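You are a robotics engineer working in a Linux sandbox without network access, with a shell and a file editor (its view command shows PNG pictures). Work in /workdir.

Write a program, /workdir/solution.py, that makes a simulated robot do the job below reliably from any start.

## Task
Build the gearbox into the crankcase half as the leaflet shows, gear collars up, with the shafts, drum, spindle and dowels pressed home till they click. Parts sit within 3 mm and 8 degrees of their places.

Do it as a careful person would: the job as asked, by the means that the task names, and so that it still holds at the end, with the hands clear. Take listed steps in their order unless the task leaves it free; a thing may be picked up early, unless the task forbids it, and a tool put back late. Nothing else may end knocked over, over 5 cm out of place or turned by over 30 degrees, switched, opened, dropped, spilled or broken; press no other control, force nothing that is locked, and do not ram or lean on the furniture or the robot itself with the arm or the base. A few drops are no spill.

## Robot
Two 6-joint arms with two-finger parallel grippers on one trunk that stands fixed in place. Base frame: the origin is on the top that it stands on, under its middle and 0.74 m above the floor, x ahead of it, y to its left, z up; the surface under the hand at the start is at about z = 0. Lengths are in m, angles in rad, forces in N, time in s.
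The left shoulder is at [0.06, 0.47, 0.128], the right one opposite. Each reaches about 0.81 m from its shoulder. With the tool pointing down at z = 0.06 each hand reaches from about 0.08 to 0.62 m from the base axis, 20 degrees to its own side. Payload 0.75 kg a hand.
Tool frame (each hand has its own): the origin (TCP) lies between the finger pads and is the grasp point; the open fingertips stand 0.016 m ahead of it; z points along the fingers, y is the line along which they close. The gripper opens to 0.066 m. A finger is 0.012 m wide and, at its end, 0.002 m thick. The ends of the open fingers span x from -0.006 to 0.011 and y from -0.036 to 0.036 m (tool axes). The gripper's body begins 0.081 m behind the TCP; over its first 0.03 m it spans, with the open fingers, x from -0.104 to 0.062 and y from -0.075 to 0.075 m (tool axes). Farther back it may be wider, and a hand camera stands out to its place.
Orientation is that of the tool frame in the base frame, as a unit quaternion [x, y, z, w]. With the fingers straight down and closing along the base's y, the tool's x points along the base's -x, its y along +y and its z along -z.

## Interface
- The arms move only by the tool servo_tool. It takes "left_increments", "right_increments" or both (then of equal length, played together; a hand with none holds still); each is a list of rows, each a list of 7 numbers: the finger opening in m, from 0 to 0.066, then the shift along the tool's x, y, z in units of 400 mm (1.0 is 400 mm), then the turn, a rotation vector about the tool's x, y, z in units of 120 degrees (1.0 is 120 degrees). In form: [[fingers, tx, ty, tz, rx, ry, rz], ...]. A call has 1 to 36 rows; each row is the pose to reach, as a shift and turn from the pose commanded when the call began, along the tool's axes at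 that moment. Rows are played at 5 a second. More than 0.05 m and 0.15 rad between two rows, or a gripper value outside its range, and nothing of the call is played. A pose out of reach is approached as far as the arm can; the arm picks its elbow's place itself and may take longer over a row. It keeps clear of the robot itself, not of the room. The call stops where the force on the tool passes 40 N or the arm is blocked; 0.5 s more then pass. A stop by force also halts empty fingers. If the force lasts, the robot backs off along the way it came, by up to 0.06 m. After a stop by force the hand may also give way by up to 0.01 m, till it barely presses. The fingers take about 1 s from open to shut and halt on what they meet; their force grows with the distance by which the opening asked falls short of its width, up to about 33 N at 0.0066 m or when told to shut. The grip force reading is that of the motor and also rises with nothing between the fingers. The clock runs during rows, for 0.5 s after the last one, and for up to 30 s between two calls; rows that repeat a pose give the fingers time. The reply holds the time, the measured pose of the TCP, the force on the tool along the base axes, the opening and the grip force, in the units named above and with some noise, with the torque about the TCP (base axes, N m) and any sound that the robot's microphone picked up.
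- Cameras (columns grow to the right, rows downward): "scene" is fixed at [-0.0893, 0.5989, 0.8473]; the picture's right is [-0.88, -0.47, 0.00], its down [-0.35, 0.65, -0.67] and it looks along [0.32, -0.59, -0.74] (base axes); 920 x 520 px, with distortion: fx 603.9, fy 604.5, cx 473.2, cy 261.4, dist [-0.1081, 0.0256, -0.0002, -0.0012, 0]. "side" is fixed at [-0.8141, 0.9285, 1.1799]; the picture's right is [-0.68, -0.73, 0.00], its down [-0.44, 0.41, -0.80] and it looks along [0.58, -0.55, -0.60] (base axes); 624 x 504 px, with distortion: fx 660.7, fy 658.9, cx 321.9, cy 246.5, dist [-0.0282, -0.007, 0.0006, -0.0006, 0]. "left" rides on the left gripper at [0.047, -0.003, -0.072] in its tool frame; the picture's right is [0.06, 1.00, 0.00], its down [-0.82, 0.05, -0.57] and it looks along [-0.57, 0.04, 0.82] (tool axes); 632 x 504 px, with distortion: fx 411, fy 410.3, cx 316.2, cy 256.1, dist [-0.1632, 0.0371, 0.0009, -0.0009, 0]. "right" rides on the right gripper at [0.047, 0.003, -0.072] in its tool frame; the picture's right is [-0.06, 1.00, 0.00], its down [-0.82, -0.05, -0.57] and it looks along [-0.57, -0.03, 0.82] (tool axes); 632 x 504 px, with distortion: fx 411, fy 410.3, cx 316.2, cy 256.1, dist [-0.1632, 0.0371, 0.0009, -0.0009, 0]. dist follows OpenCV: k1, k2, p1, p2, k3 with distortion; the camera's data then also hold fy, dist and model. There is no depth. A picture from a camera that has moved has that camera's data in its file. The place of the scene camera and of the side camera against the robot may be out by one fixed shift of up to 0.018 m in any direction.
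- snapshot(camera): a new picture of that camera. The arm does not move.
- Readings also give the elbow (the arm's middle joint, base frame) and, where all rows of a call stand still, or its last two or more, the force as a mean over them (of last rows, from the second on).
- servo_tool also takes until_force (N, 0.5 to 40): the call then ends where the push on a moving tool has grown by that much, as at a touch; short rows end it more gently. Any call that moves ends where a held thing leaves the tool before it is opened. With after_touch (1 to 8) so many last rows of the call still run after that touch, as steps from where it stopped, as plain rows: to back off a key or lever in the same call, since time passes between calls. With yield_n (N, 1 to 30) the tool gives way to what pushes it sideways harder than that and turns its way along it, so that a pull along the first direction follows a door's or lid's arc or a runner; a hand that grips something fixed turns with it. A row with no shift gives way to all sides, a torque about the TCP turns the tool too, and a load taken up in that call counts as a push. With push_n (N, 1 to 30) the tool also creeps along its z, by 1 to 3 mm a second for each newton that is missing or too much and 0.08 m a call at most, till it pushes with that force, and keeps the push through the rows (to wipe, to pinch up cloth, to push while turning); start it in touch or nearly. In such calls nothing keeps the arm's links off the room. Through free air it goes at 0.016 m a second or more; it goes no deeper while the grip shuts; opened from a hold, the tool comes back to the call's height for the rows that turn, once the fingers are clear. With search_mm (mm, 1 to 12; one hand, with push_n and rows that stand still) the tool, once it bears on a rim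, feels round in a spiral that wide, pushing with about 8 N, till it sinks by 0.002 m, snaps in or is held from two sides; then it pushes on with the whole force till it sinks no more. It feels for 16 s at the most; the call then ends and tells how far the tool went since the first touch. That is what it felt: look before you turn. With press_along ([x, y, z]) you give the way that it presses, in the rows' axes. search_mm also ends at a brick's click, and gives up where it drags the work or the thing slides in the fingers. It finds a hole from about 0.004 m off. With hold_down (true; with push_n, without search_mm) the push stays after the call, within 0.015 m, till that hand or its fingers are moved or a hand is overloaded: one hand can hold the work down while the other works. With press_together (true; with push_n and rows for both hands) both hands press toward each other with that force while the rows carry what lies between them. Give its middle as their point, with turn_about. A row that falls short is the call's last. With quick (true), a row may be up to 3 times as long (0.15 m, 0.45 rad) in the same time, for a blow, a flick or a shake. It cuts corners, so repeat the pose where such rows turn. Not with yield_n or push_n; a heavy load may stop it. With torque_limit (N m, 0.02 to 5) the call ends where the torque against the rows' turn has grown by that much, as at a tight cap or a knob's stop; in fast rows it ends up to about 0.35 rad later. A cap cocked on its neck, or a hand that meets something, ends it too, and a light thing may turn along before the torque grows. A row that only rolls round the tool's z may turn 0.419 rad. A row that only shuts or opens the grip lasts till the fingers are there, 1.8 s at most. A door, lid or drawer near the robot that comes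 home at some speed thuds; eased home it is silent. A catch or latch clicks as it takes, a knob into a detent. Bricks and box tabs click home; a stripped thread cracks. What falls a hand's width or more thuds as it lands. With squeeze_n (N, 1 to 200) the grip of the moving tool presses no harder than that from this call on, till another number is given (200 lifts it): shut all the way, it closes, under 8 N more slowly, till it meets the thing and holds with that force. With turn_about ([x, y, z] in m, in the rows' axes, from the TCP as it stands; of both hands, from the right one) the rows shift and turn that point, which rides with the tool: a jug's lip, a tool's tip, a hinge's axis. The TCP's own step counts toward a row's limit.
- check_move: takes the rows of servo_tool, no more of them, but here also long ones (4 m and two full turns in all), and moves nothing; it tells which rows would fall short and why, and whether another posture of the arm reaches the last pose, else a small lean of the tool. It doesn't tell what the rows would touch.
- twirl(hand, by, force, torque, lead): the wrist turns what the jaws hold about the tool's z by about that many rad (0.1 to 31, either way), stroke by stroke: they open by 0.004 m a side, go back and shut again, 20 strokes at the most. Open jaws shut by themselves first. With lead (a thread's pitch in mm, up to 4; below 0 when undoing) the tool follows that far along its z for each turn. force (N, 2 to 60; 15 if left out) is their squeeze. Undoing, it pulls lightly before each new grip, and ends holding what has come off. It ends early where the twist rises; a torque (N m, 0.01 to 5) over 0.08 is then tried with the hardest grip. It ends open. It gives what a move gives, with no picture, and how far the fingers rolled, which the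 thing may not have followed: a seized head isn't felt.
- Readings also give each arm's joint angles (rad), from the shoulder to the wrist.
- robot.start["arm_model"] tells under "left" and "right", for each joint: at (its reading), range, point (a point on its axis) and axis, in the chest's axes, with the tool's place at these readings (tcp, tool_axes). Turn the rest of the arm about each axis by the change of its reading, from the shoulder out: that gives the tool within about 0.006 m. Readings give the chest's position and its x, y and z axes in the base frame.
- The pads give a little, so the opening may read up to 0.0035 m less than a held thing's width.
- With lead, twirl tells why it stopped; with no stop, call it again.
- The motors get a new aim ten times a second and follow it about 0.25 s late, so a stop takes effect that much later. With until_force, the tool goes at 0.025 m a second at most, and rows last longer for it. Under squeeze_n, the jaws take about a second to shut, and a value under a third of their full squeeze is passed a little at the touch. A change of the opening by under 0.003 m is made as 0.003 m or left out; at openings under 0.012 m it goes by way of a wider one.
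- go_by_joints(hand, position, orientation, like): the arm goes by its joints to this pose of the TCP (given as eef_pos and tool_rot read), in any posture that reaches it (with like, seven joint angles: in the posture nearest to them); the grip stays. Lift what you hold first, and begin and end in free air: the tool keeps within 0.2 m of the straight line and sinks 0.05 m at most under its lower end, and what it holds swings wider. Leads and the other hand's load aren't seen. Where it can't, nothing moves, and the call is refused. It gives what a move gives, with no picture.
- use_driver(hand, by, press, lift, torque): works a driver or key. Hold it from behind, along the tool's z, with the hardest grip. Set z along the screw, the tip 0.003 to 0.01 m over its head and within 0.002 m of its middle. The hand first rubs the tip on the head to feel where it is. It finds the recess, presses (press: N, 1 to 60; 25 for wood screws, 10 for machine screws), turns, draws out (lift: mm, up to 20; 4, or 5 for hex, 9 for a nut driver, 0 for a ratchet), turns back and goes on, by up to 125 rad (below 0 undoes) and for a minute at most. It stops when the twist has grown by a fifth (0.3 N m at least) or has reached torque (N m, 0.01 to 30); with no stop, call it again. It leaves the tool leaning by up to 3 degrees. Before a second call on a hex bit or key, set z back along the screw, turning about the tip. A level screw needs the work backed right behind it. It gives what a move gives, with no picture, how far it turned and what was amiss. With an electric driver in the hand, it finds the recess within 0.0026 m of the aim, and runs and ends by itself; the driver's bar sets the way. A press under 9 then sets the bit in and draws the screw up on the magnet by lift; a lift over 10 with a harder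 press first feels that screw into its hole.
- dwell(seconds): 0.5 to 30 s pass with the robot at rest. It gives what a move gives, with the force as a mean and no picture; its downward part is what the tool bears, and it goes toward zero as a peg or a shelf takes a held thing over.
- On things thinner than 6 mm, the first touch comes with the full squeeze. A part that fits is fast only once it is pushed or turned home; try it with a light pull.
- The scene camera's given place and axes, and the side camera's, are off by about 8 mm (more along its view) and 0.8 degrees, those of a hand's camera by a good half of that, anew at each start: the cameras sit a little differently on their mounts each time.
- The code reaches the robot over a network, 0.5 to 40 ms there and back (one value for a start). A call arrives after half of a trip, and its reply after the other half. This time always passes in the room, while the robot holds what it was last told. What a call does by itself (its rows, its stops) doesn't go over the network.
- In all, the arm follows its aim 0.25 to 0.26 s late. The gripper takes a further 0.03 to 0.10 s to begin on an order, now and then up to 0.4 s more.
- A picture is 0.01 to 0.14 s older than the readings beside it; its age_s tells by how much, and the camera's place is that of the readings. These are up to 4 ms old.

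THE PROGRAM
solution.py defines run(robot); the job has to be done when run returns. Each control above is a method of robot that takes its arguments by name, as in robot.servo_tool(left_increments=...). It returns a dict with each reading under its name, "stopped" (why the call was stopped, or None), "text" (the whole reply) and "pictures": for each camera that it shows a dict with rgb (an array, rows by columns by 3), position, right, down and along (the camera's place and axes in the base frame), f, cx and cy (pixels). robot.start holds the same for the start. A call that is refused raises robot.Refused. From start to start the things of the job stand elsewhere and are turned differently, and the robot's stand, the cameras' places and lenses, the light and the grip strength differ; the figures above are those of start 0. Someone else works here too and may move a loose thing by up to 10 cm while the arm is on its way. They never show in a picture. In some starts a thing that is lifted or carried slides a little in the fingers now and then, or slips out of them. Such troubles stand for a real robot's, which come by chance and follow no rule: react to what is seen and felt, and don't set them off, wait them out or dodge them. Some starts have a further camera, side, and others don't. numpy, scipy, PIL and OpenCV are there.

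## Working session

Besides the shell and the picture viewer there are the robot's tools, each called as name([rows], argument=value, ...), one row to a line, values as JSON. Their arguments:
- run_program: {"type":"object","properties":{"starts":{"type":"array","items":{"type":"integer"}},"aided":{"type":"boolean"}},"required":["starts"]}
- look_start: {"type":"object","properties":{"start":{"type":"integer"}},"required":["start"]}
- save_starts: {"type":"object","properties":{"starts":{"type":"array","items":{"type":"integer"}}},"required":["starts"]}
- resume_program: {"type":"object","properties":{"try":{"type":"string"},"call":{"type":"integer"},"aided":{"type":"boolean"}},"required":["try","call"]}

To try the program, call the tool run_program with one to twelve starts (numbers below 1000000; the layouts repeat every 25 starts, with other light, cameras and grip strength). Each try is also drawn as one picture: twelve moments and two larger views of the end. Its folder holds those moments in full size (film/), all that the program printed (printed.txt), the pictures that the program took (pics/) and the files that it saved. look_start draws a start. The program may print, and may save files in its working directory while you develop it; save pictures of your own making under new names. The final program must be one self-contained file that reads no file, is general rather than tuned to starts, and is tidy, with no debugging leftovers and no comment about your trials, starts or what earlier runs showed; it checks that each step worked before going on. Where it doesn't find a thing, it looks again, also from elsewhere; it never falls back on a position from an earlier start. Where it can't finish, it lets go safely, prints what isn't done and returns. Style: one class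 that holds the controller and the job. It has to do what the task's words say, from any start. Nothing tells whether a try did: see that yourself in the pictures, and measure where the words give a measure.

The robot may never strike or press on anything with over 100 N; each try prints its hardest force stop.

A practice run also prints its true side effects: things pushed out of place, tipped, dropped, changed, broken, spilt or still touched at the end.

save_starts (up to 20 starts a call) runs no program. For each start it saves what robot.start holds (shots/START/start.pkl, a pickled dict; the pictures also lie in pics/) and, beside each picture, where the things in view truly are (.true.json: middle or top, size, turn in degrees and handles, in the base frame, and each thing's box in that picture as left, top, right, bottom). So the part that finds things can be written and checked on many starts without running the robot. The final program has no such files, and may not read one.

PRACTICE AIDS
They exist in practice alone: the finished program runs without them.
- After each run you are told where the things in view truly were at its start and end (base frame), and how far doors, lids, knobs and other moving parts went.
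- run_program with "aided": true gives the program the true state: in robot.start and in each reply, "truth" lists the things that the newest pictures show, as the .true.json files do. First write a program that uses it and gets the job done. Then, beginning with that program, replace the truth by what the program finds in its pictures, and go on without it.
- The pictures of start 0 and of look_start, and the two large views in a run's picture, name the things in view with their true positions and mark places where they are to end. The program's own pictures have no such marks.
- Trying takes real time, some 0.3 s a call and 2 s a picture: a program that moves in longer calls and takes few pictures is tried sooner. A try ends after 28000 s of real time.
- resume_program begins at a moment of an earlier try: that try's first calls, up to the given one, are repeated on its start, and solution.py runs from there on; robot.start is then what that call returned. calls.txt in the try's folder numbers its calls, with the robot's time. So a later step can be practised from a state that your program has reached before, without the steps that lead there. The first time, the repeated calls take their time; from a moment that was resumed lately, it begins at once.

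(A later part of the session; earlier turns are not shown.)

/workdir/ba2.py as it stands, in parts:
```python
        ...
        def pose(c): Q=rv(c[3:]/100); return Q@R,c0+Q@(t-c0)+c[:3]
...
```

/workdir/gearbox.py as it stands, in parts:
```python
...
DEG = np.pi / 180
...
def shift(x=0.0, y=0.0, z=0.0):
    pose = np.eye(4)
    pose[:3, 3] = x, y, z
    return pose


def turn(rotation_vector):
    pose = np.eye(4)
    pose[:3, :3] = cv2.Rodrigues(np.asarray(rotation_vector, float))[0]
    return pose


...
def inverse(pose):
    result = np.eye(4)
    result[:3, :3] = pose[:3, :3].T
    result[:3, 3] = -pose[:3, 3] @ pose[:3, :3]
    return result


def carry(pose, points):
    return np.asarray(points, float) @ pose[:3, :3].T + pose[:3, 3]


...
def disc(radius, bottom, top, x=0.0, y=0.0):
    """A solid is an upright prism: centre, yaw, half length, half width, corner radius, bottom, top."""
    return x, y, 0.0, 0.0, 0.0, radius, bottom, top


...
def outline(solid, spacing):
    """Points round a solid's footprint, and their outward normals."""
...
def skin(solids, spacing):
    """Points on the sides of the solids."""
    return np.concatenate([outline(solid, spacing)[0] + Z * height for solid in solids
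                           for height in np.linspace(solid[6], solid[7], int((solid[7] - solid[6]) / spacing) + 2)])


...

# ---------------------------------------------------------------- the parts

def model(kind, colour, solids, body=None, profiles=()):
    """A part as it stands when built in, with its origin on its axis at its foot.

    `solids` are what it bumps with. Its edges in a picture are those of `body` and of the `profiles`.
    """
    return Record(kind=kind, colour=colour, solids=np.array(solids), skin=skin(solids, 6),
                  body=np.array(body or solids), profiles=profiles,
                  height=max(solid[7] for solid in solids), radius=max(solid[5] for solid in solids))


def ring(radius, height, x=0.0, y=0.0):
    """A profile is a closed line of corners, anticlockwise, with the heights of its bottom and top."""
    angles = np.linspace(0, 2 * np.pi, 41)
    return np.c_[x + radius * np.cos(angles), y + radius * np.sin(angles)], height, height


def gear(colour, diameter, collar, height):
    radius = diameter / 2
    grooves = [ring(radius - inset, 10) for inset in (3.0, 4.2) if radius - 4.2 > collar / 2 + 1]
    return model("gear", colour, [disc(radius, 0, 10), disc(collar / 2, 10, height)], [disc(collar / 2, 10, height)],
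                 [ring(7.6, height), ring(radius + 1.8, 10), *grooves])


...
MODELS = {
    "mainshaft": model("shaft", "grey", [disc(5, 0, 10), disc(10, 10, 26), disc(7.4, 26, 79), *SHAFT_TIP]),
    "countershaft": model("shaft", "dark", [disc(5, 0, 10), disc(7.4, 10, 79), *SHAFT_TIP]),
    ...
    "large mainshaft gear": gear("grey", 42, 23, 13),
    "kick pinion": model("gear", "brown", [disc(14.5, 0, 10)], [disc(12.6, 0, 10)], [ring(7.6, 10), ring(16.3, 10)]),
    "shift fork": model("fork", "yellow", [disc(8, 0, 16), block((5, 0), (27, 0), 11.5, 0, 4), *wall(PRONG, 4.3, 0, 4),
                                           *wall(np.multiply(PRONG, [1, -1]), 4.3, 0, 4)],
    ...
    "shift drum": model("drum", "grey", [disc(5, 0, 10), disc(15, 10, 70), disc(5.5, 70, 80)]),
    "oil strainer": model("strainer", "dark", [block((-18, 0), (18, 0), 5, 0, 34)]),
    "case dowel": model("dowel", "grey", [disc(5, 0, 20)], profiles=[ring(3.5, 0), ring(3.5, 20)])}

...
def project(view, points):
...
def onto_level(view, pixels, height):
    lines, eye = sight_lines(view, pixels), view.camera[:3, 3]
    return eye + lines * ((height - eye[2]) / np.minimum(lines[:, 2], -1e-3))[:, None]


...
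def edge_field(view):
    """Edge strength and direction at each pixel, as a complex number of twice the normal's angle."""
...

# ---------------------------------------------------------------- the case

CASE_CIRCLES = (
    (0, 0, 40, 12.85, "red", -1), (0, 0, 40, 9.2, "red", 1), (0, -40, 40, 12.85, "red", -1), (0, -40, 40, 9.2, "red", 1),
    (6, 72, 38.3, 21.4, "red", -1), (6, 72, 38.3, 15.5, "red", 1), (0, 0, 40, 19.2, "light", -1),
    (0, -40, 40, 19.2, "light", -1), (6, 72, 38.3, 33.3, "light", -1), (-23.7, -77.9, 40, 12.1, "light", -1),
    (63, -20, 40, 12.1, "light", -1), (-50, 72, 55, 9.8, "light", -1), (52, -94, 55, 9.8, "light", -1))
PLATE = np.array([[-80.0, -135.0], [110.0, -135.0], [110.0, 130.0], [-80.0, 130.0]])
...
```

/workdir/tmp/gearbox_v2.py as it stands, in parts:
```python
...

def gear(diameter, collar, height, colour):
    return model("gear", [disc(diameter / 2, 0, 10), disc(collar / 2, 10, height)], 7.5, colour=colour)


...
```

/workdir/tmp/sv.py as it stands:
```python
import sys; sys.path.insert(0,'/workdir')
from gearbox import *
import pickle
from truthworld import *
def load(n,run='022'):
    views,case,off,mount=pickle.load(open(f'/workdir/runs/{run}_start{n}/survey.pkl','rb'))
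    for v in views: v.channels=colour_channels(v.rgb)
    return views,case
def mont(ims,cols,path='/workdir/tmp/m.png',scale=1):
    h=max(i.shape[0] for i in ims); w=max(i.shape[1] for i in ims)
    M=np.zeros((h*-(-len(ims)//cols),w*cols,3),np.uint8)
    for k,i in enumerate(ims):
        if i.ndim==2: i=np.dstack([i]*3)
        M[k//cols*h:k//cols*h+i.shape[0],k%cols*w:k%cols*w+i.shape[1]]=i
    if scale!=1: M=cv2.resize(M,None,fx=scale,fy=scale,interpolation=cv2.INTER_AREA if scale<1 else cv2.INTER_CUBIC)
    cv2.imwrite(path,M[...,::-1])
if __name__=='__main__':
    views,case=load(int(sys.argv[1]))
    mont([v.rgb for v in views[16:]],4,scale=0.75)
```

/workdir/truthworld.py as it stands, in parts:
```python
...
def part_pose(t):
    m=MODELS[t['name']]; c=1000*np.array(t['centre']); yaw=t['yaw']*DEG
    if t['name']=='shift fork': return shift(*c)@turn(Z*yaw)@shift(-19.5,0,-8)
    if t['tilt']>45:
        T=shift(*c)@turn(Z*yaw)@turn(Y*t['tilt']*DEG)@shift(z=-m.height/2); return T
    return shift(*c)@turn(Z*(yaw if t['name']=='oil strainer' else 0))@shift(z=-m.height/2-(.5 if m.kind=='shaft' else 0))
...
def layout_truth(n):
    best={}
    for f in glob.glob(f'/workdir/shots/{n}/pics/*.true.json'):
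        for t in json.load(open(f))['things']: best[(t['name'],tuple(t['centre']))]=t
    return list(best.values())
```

View /workdir/tmp/m.png

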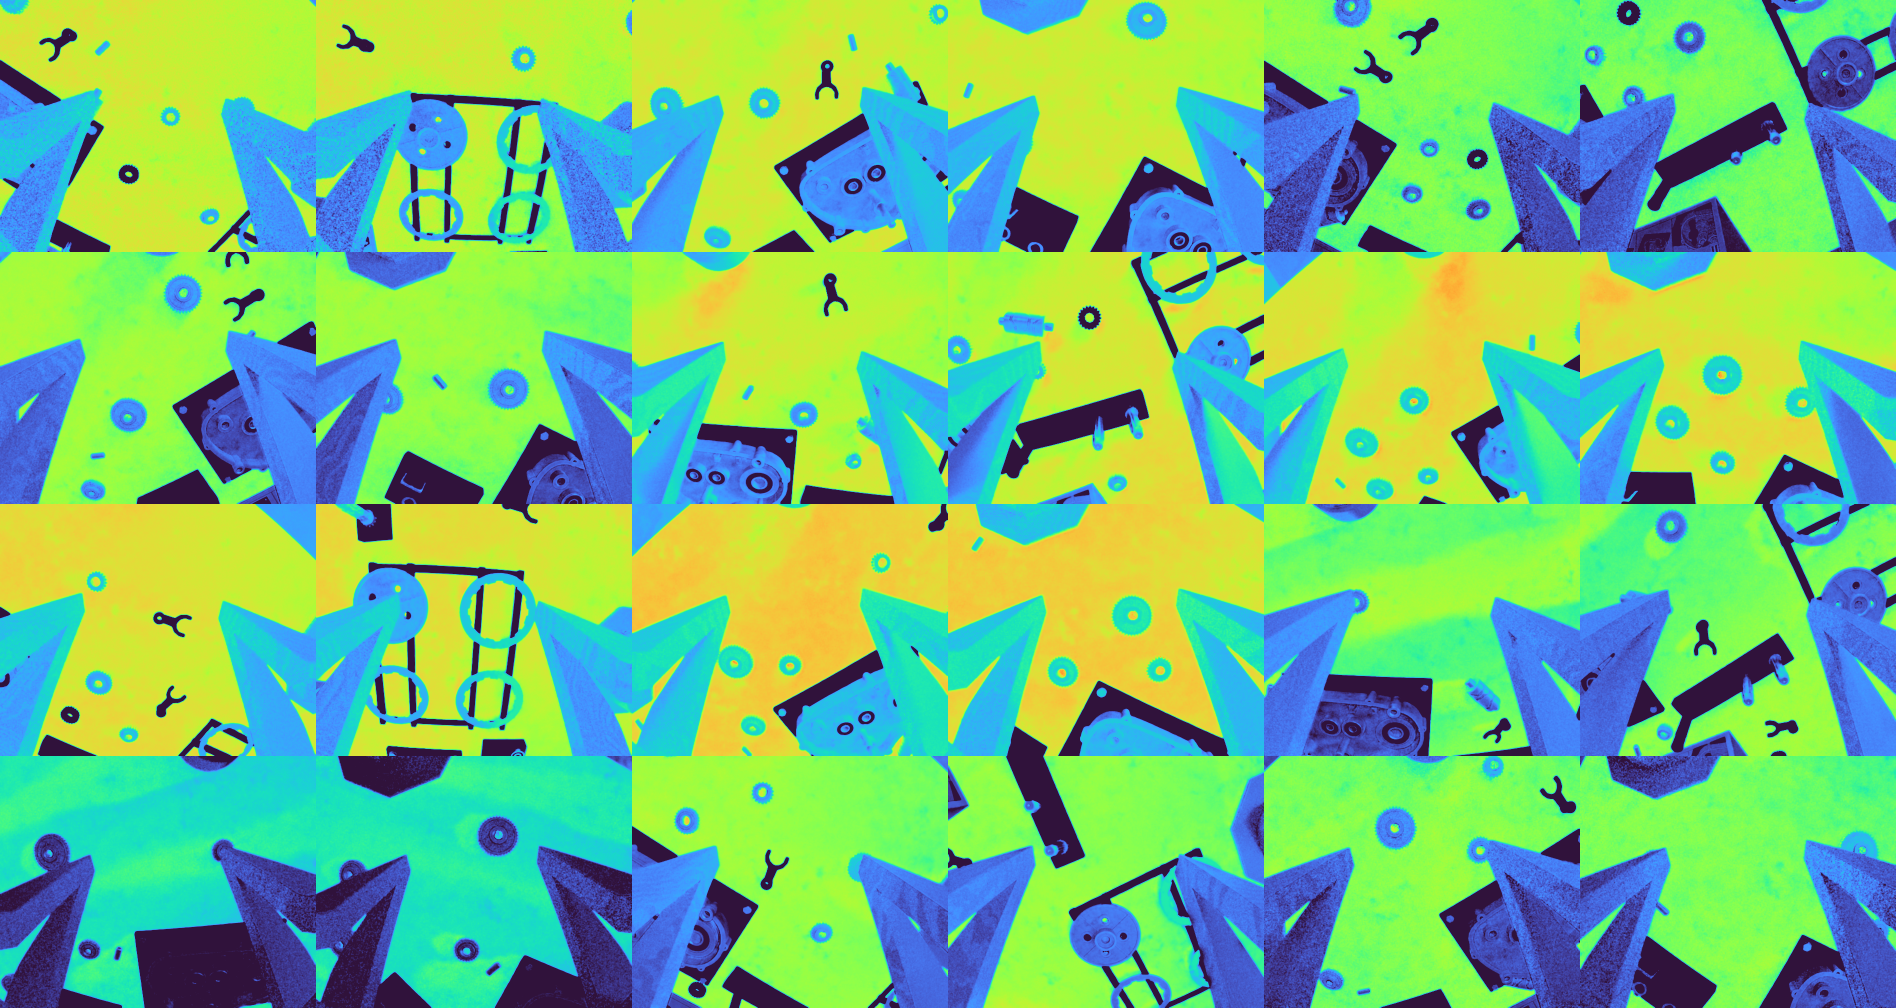

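```bash
cd /workdir && cat > tmp/det.py <<'E'
from sv import *
import time
np.set_printoptions(precision=1,suppress=True,linewidth=170)

def lying(shape, angle):
    """A part on its side, with its middle over the origin."""
    rest = 2.5 if shape.kind == "strainer" else shape.radius
    return shift(z=rest) @ turn(Z * angle) @ turn(Y * 90 * DEG) @ turn(Z * 90 * DEG) @ shift(z=-shape.height / 2)

def middle(shape):
    return (shape.skin.min(0) + shape.skin.max(0)) / 2

def resting_poses(shape):
    angles = np.arange(0, 360, 15) * DEG
    if shape.kind in ("gear", "washer"):
        return [np.eye(4)]
    if shape.kind in ("fork",):
        return [turn(Z * angle) @ shift(-middle(shape)[0]) for angle in angles]
    return [lying(shape, angle) for angle in angles[:12 if shape.kind == "dowel" else None]]

def tints(view):
    """Labels each pixel: 0 unseen, 1 bench, 2 red plate, 3 steel, 4 brown, 5 yellow."""
    if not hasattr(view, "tints"):
        edge_field(view)
        blue, red = (view.channels[name] - np.median(view.channels[name][view.hidden]) for name in ("blue", "red"))
        bench = ((blue > 0.16) & ~view.hidden).astype(np.float32)
        level = (cv2.blur(blue * bench, (121, 121)) + 0.28 * 0.02) / (cv2.blur(bench, (121, 121)) + 0.02)
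        view.tints = np.select([view.hidden, blue > level - 0.13, red > 0.68, blue > -0.3, red > -0.36 * blue], [0, 1, 2, 3, 4], 5).astype(np.uint8)
    return view.tints
if __name__=='__main__':
    ims=[]
    pal=np.array([[0,0,0],[60,100,200],[220,0,0],[160,160,160],[150,90,30],[250,230,0]],np.uint8)
    for n in (0,6,7,13,15,22):
        views,case=load(n)
        for k in (16,17,24,27): ims.append(pal[tints(views[k])])
        # colour stats
        T=layout_truth(n); out={}
        for t in T:
            if t['name'] in('shift fork','kick pinion','mainshaft'):
                P=part_pose(t); p={'shift fork':carry(P,[17,0,4]),'kick pinion':carry(P,[10.5,0,10]),'mainshaft':carry(shift(*(1000*np.array(t['centre'][:2])))@turn(Z*t['yaw']*DEG),[80,12,16])}[t['name']]
                for v in views:
                    edge_field(v); px=project(v,p).round().astype(int)
                    if 0<px[0]<630 and 0<px[1]<500 and not v.hidden[px[1],px[0]]:
                        out.setdefault(t['name'],[]).append([v.channels[c][px[1],px[0]]-np.median(v.channels[c][v.hidden]) for c in('blue','red')])
        for v in views:
            px=project(v,carry(case,[-70,-100,8])).round().astype(int)
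            if 0<px[0]<630 and 0<px[1]<500 and not v.hidden[px[1],px[0]]: out.setdefault('plate',[]).append([v.channels[c][px[1],px[0]]-np.median(v.channels[c][v.hidden]) for c in('blue','red')])
        print(n,{k:np.round(np.percentile(x,[25,50,75],axis=0).T,2).tolist() for k,x in out.items()})
    mont(ims,6,scale=.5)
E
cd tmp && python det.py
```

```text
0 {'kick pinion': [[-0.14, 0.15, 0.22], [-0.1, -0.05, 0.08]], 'shift fork': [[-0.8, -0.73, -0.66], [0.15, 0.17, 0.19]], 'mainshaft': [[-0.6, -0.6, -0.57], [0.24, 0.27, 0.27]], 'plate': [[-0.98, -0.86, -0.06], [0.04, 0.79, 0.87]]}
6 {'kick pinion': [[-0.71, -0.37, -0.01], [0.01, 0.19, 0.35]], 'shift fork': [[-0.84, -0.78, -0.72], [0.16, 0.17, 0.19]], 'mainshaft': [[-0.59, -0.56, -0.54], [0.25, 0.26, 0.27]], 'plate': [[-0.98, -0.85, -0.11], [0.06, 0.79, 0.88]]}
7 {'kick pinion': [[-0.72, -0.58, -0.33], [0.19, 0.3, 0.35]], 'shift fork': [[-0.87, -0.84, -0.79], [0.18, 0.2, 0.21]], 'mainshaft': [[-0.63, -0.61, -0.59], [0.26, 0.27, 0.28]], 'plate': [[-1.0, -0.89, -0.2], [0.14, 0.8, 0.9]]}
13 {'kick pinion': [[-0.96, -0.85, -0.59], [0.3, 0.41, 0.45]], 'shift fork': [[-0.87, -0.81, -0.55], [0.14, 0.17, 0.2]], 'mainshaft': [[-0.62, -0.58, -0.58], [0.26, 0.26, 0.28]], 'plate': [[-1.03, -0.98, -0.06], [0.02, 0.88, 0.91]]}
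15 {'kick pinion': [[-0.07, -0.05, -0.02], [0.01, 0.02, 0.03]], 'shift fork': [[-0.83, -0.74, -0.68], [0.16, 0.18, 0.19]], 'mainshaft': [[-0.54, -0.19, -0.08], [0.06, 0.11, 0.25]], 'plate': [[-0.99, -0.94, -0.31], [0.24, 0.85, 0.91]]}
22 {'kick pinion': [[-0.76, -0.68, -0.44], [0.24, 0.35, 0.36]], 'shift fork': [[-0.68, -0.53, -0.34], [0.06, 0.09, 0.13]], 'mainshaft': [[-0.64, -0.57, -0.55], [0.24, 0.25, 0.29]], 'plate': [[-0.92, -0.75, -0.02], [0.02, 0.72, 0.85]]}
```

View /workdir/tmp/m.png

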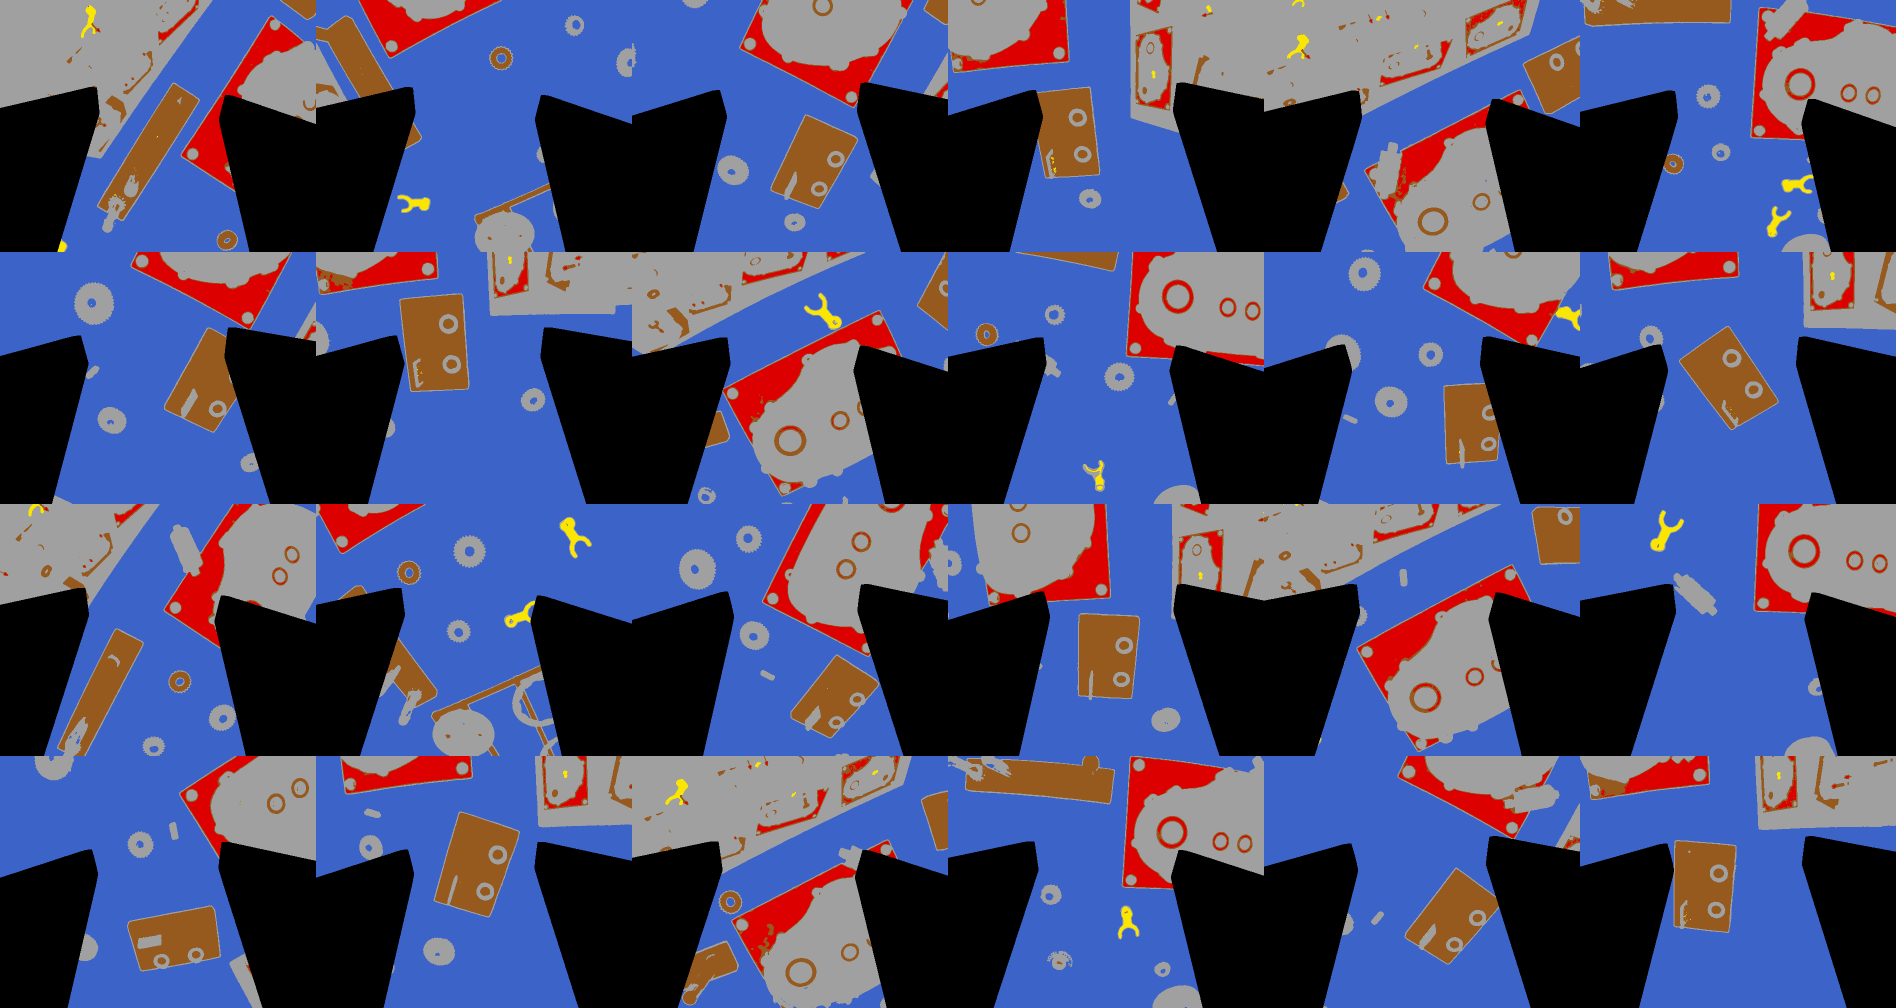

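```bash
cd /workdir && python - <<'E'
s=open('gearbox.py').read()
s=s.replace('''# ---------------------------------------------------------------- the case

CASE_CIRCLES''','''# ---------------------------------------------------------------- finding things

UNSEEN, BENCH, RED, STEEL, BROWN, YELLOW = range(6)
CELL = 2.0
GRID = np.stack(np.meshgrid(np.arange(-80, 820, CELL), np.arange(-620, 620, CELL), [0.0], indexing="ij"), -1)[:, :, 0]


def tints(view):
    """The colour of each pixel, judged against the grey of the fingers."""
    if not hasattr(view, "tints"):
        edge_field(view)
        blue, red = (view.channels[name] - np.median(view.channels[name][view.hidden]) for name in ("blue", "red"))
        glare = view.channels["light"] > np.log(222)
        bench = ((blue > 0.16) & ~view.hidden & ~glare).astype(np.float32)
        level = (cv2.blur(blue * bench, (121, 121)) + 0.02 * 0.28) / (cv2.blur(bench, (121, 121)) + 0.02)
        view.tints = np.select([view.hidden, glare, blue > level - 0.13, red > 0.66, blue > -0.3, red > -0.34 * blue],
                               [UNSEEN, STEEL, BENCH, RED, STEEL, BROWN], YELLOW).astype(np.uint8)
    return view.tints


def tints_at(view, points):
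    pixels = project(view, points).astype(np.float32)
    return cv2.remap(tints(view), pixels[..., 0], pixels[..., 1], cv2.INTER_NEAREST)


def chart(views, heights):
    """For each cell of the grid at these heights, how many views show each colour along the line through it."""
    counts = np.zeros((6, *GRID.shape[:2]), np.uint8)
    for view in views:
        counts += tints_at(view, GRID + Z * np.asarray(heights)[..., None]) == np.arange(6)[:, None, None]
    return counts


def patches(mask, width):
    """The cells of each connected patch that is at least so wide, as points."""
    size = int(width / CELL)
    kernel = cv2.getStructuringElement(cv2.MORPH_ELLIPSE, (size, size))
    count, labels = cv2.connectedComponents(cv2.morphologyEx(mask.astype(np.uint8), cv2.MORPH_OPEN, kernel))
    return [GRID[labels == label] for label in range(1, count)]


def bounding_box(points):
    """The middle of the smallest rectangle round the points, the angle of its long side, and its sides."""
    centre, sides, angle = cv2.minAreaRect(points[:, :2].astype(np.float32))
    return np.r_[centre, 0], (angle + 90 * (sides[0] < sides[1])) * DEG, max(sides) + CELL, min(sides) + CELL


def best_views(views, centre, radius, count=2):
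    """The views that show a place most fully, most closely and against the barest ground."""
    around = (np.asarray(centre) + outline(disc(radius, 0, 0), radius / 6)[0])[None]

    def merit(view):
        colours, line = tints_at(view, around), view.camera[:3, 3] - centre
        clear = np.mean((colours == BENCH) | (colours == RED))
        return np.mean(colours != UNSEEN) ** 6 * (0.2 + clear) * line[2] / (line @ line)

    ranked = sorted(((merit(view), index) for index, view in enumerate(views)), reverse=True)[:count]
    return [views[index] for value, index in ranked if value > 0.5 * ranked[0][0]]


def match_silhouette(view, shape, pose, reach):
    """Slides a part over the bench to where its silhouette fits a picture best; gives the fit, to 1, and the pose."""
    scale = view.focal[0] / np.linalg.norm(view.camera[:3, 3] - pose[:3, 3])
    band, reach = int(3 * scale) + 1, int(reach * scale) + 1
    hulls = [project(view, carry(pose, points)) for points in shape.corners]
    corner = np.floor(np.concatenate(hulls).min(0)).astype(int) - band
    size = np.minimum(np.ceil(np.concatenate(hulls).max(0)).astype(int) + band - corner, 700)
    inside = np.zeros(size[::-1], np.uint8)
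    for hull in hulls:
        cv2.fillConvexPoly(inside, cv2.convexHull((hull - corner).round().astype(np.int32)), 1)
    kernel = cv2.getStructuringElement(cv2.MORPH_ELLIPSE, (2 * band + 1, 2 * band + 1))
    core, outside = cv2.erode(inside, kernel), cv2.dilate(inside, kernel) - inside
    lining = inside - core + 0.25 * core
    colours = cv2.warpAffine(tints(view), np.c_[np.eye(2), reach - corner], tuple(size + 2 * reach), flags=cv2.INTER_NEAREST)
    own, bare = colours == shape.colour, (colours == BENCH) | (colours == RED)
    scores = (cv2.matchTemplate((own + 0.4 * (colours > RED) * ~own).astype(np.float32), np.float32(lining / lining.sum()), cv2.TM_CCORR)
              + cv2.matchTemplate((bare + 0.5 * ~bare * ~own).astype(np.float32), np.float32(outside / outside.sum()), cv2.TM_CCORR) - 1)
    _, score, _, spot = cv2.minMaxLoc(scores)
    centre = carry(pose, shape.middle)
    moved = onto_level(view, project(view, centre) + spot - reach, centre[2])[0]
    return score, shift(*(moved - centre)) @ pose


def resting_poses(shape):
    """The ways in which a part can lie on the bench with its middle over the origin."""
    spins = [turn(Z * angle) for angle in np.arange(0, 180 if shape.kind == "dowel" else 360, 15) * DEG]
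    if shape.kind in ("gear", "washer", "fork"):
        return [spin @ shift(-shape.middle[0]) for spin in spins[:None if shape.kind == "fork" else 1]]
    side = shift(z=shape.radius or 2.5) @ turn(Y * 90 * DEG) @ turn(Z * 90 * DEG) @ shift(z=-shape.height / 2)
    return [spin @ side for spin in spins]


# ---------------------------------------------------------------- the case

CASE_CIRCLES''')
s=s.replace('''    return Record(kind=kind, colour=colour, solids=np.array(solids), skin=skin(solids, 6),
                  body=np.array(body or solids), profiles=profiles,''','''    points = skin(solids, 6)
    corners = [np.concatenate([outline(solid, 3)[0] + Z * height for height in solid[6:]]) for solid in solids]
    return Record(kind=kind, colour=colour, solids=np.array(solids), skin=points, corners=corners,
                  body=np.array(body or solids), profiles=profiles, middle=((points.min(0) + points.max(0)) / 2).round(),''')
s=s.replace('''UNSEEN, BENCH, RED, STEEL, BROWN, YELLOW = range(6)
CELL''','CELL')
s=s.replace('''# ---------------------------------------------------------------- the parts

''','''# ---------------------------------------------------------------- the parts

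UNSEEN, BENCH, RED, STEEL, BROWN, YELLOW = range(6)


''')
for a,b in (('"grey"','STEEL'),('"dark"','STEEL'),('"brown"','BROWN'),('"yellow"','YELLOW')): s=s.replace(a,b)
s=s.replace('def gear(colour, diameter','def gear(diameter').replace('gear(STEEL, ','gear(').replace('return model("gear", colour,','return model("gear", STEEL,')
s=s.replace('[disc(5, 0, 20)], profiles=[ring(3.5, 0), ring(3.5, 20)])','[disc(5, 0, 24)], profiles=[ring(3.5, 0), ring(3.5, 24)])')
open('gearbox.py','w').write(s)
E
cat > tmp/det.py <<'E'
from sv import *
import time
np.set_printoptions(precision=1,suppress=True,linewidth=170)
def maps(views,case):
    local=carry(inverse(case),GRID)
    plate=(local[...,:2]>PLATE[0]).all(-1)&(local[...,:2]<PLATE[2]).all(-1)
    c=chart(views,3.5+8*plate)
    free=(c[BENCH]>0)|((c[RED]>0)&plate); seen=c[1:].sum(0)>0
    w=chart(views,15.)
    wood=(w[BROWN]>0)&(w[BENCH]==0)&(w[BROWN]>w[RED])
    return free,seen,wood,plate,local
if __name__=='__main__':
    ims=[]
    for n in (0,6,7,13,15,22):
        views,case=load(n); t=time.time()
        free,seen,wood,plate,local=maps(views,case); print(time.time()-t)
        im=np.zeros(free.shape+(3,),np.uint8); im[seen]=200; im[free]=(60,100,200); im[wood]=(150,90,30)
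        ims.append(im[::-1,::-1])
    mont(ims,3)
E
cd tmp && python det.py
```

```text
1.0633938312530518
0.7734518051147461
0.7707500457763672
0.7735738754272461
0.7866833209991455
0.7959873676300049
```

View /workdir/tmp/m.png

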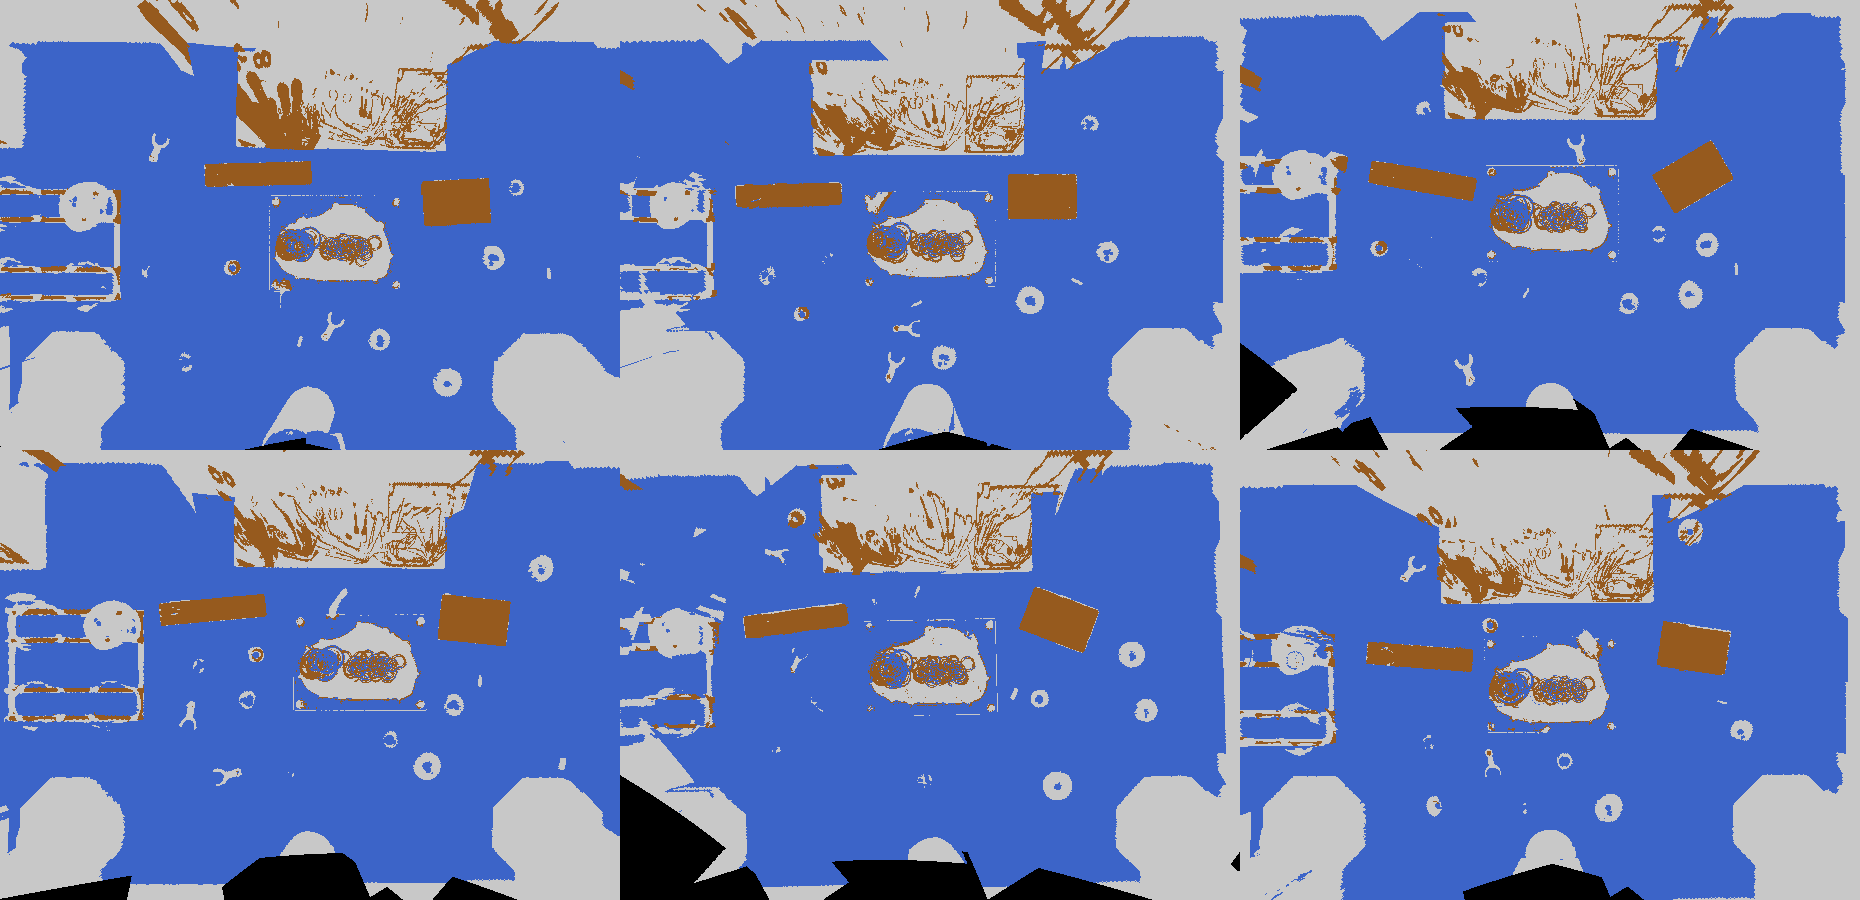

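```bash
cd /workdir && python - <<'E'
s=open('gearbox.py').read()
a=s.index('def chart('); b=s.index('def patches(')
s=s[:a]+'''def chart(views, heights):
    """For each cell of the grid at these heights, the share of each colour in what the views show of it."""
    points, votes = GRID + Z * np.asarray(heights)[..., None], np.zeros((6, *GRID.shape[:2]), np.float32)
    for view in views:
        lines = view.camera[:3, 3] - points
        steepness = lines[..., 2] / np.linalg.norm(lines, axis=-1)
        votes += (tints_at(view, points) == np.arange(6)[:, None, None]) * (steepness > 0.45) * steepness ** 4
    return votes / np.maximum(votes[BENCH:].sum(0), 1e-9)


'''+s[b:]
open('gearbox.py','w').write(s)
E
cd tmp && python - <<'E'
s=open('det.py').read()
s=s.replace("free=(c[BENCH]>0)|((c[RED]>0)&plate); seen=c[1:].sum(0)>0","free=(c[BENCH]+c[RED]*plate)>0.35; seen=c[1:].sum(0)>0")
s=s.replace("wood=(w[BROWN]>0)&(w[BENCH]==0)&(w[BROWN]>w[RED])","wood=(w[BROWN]>0.3)&(w[BENCH]<0.2)")
open('det.py','w').write(s)
E
python det.py
```

```text
1.2706513404846191
1.192167043685913
1.174330711364746
1.1867973804473877
1.179915189743042
1.1686971187591553
```

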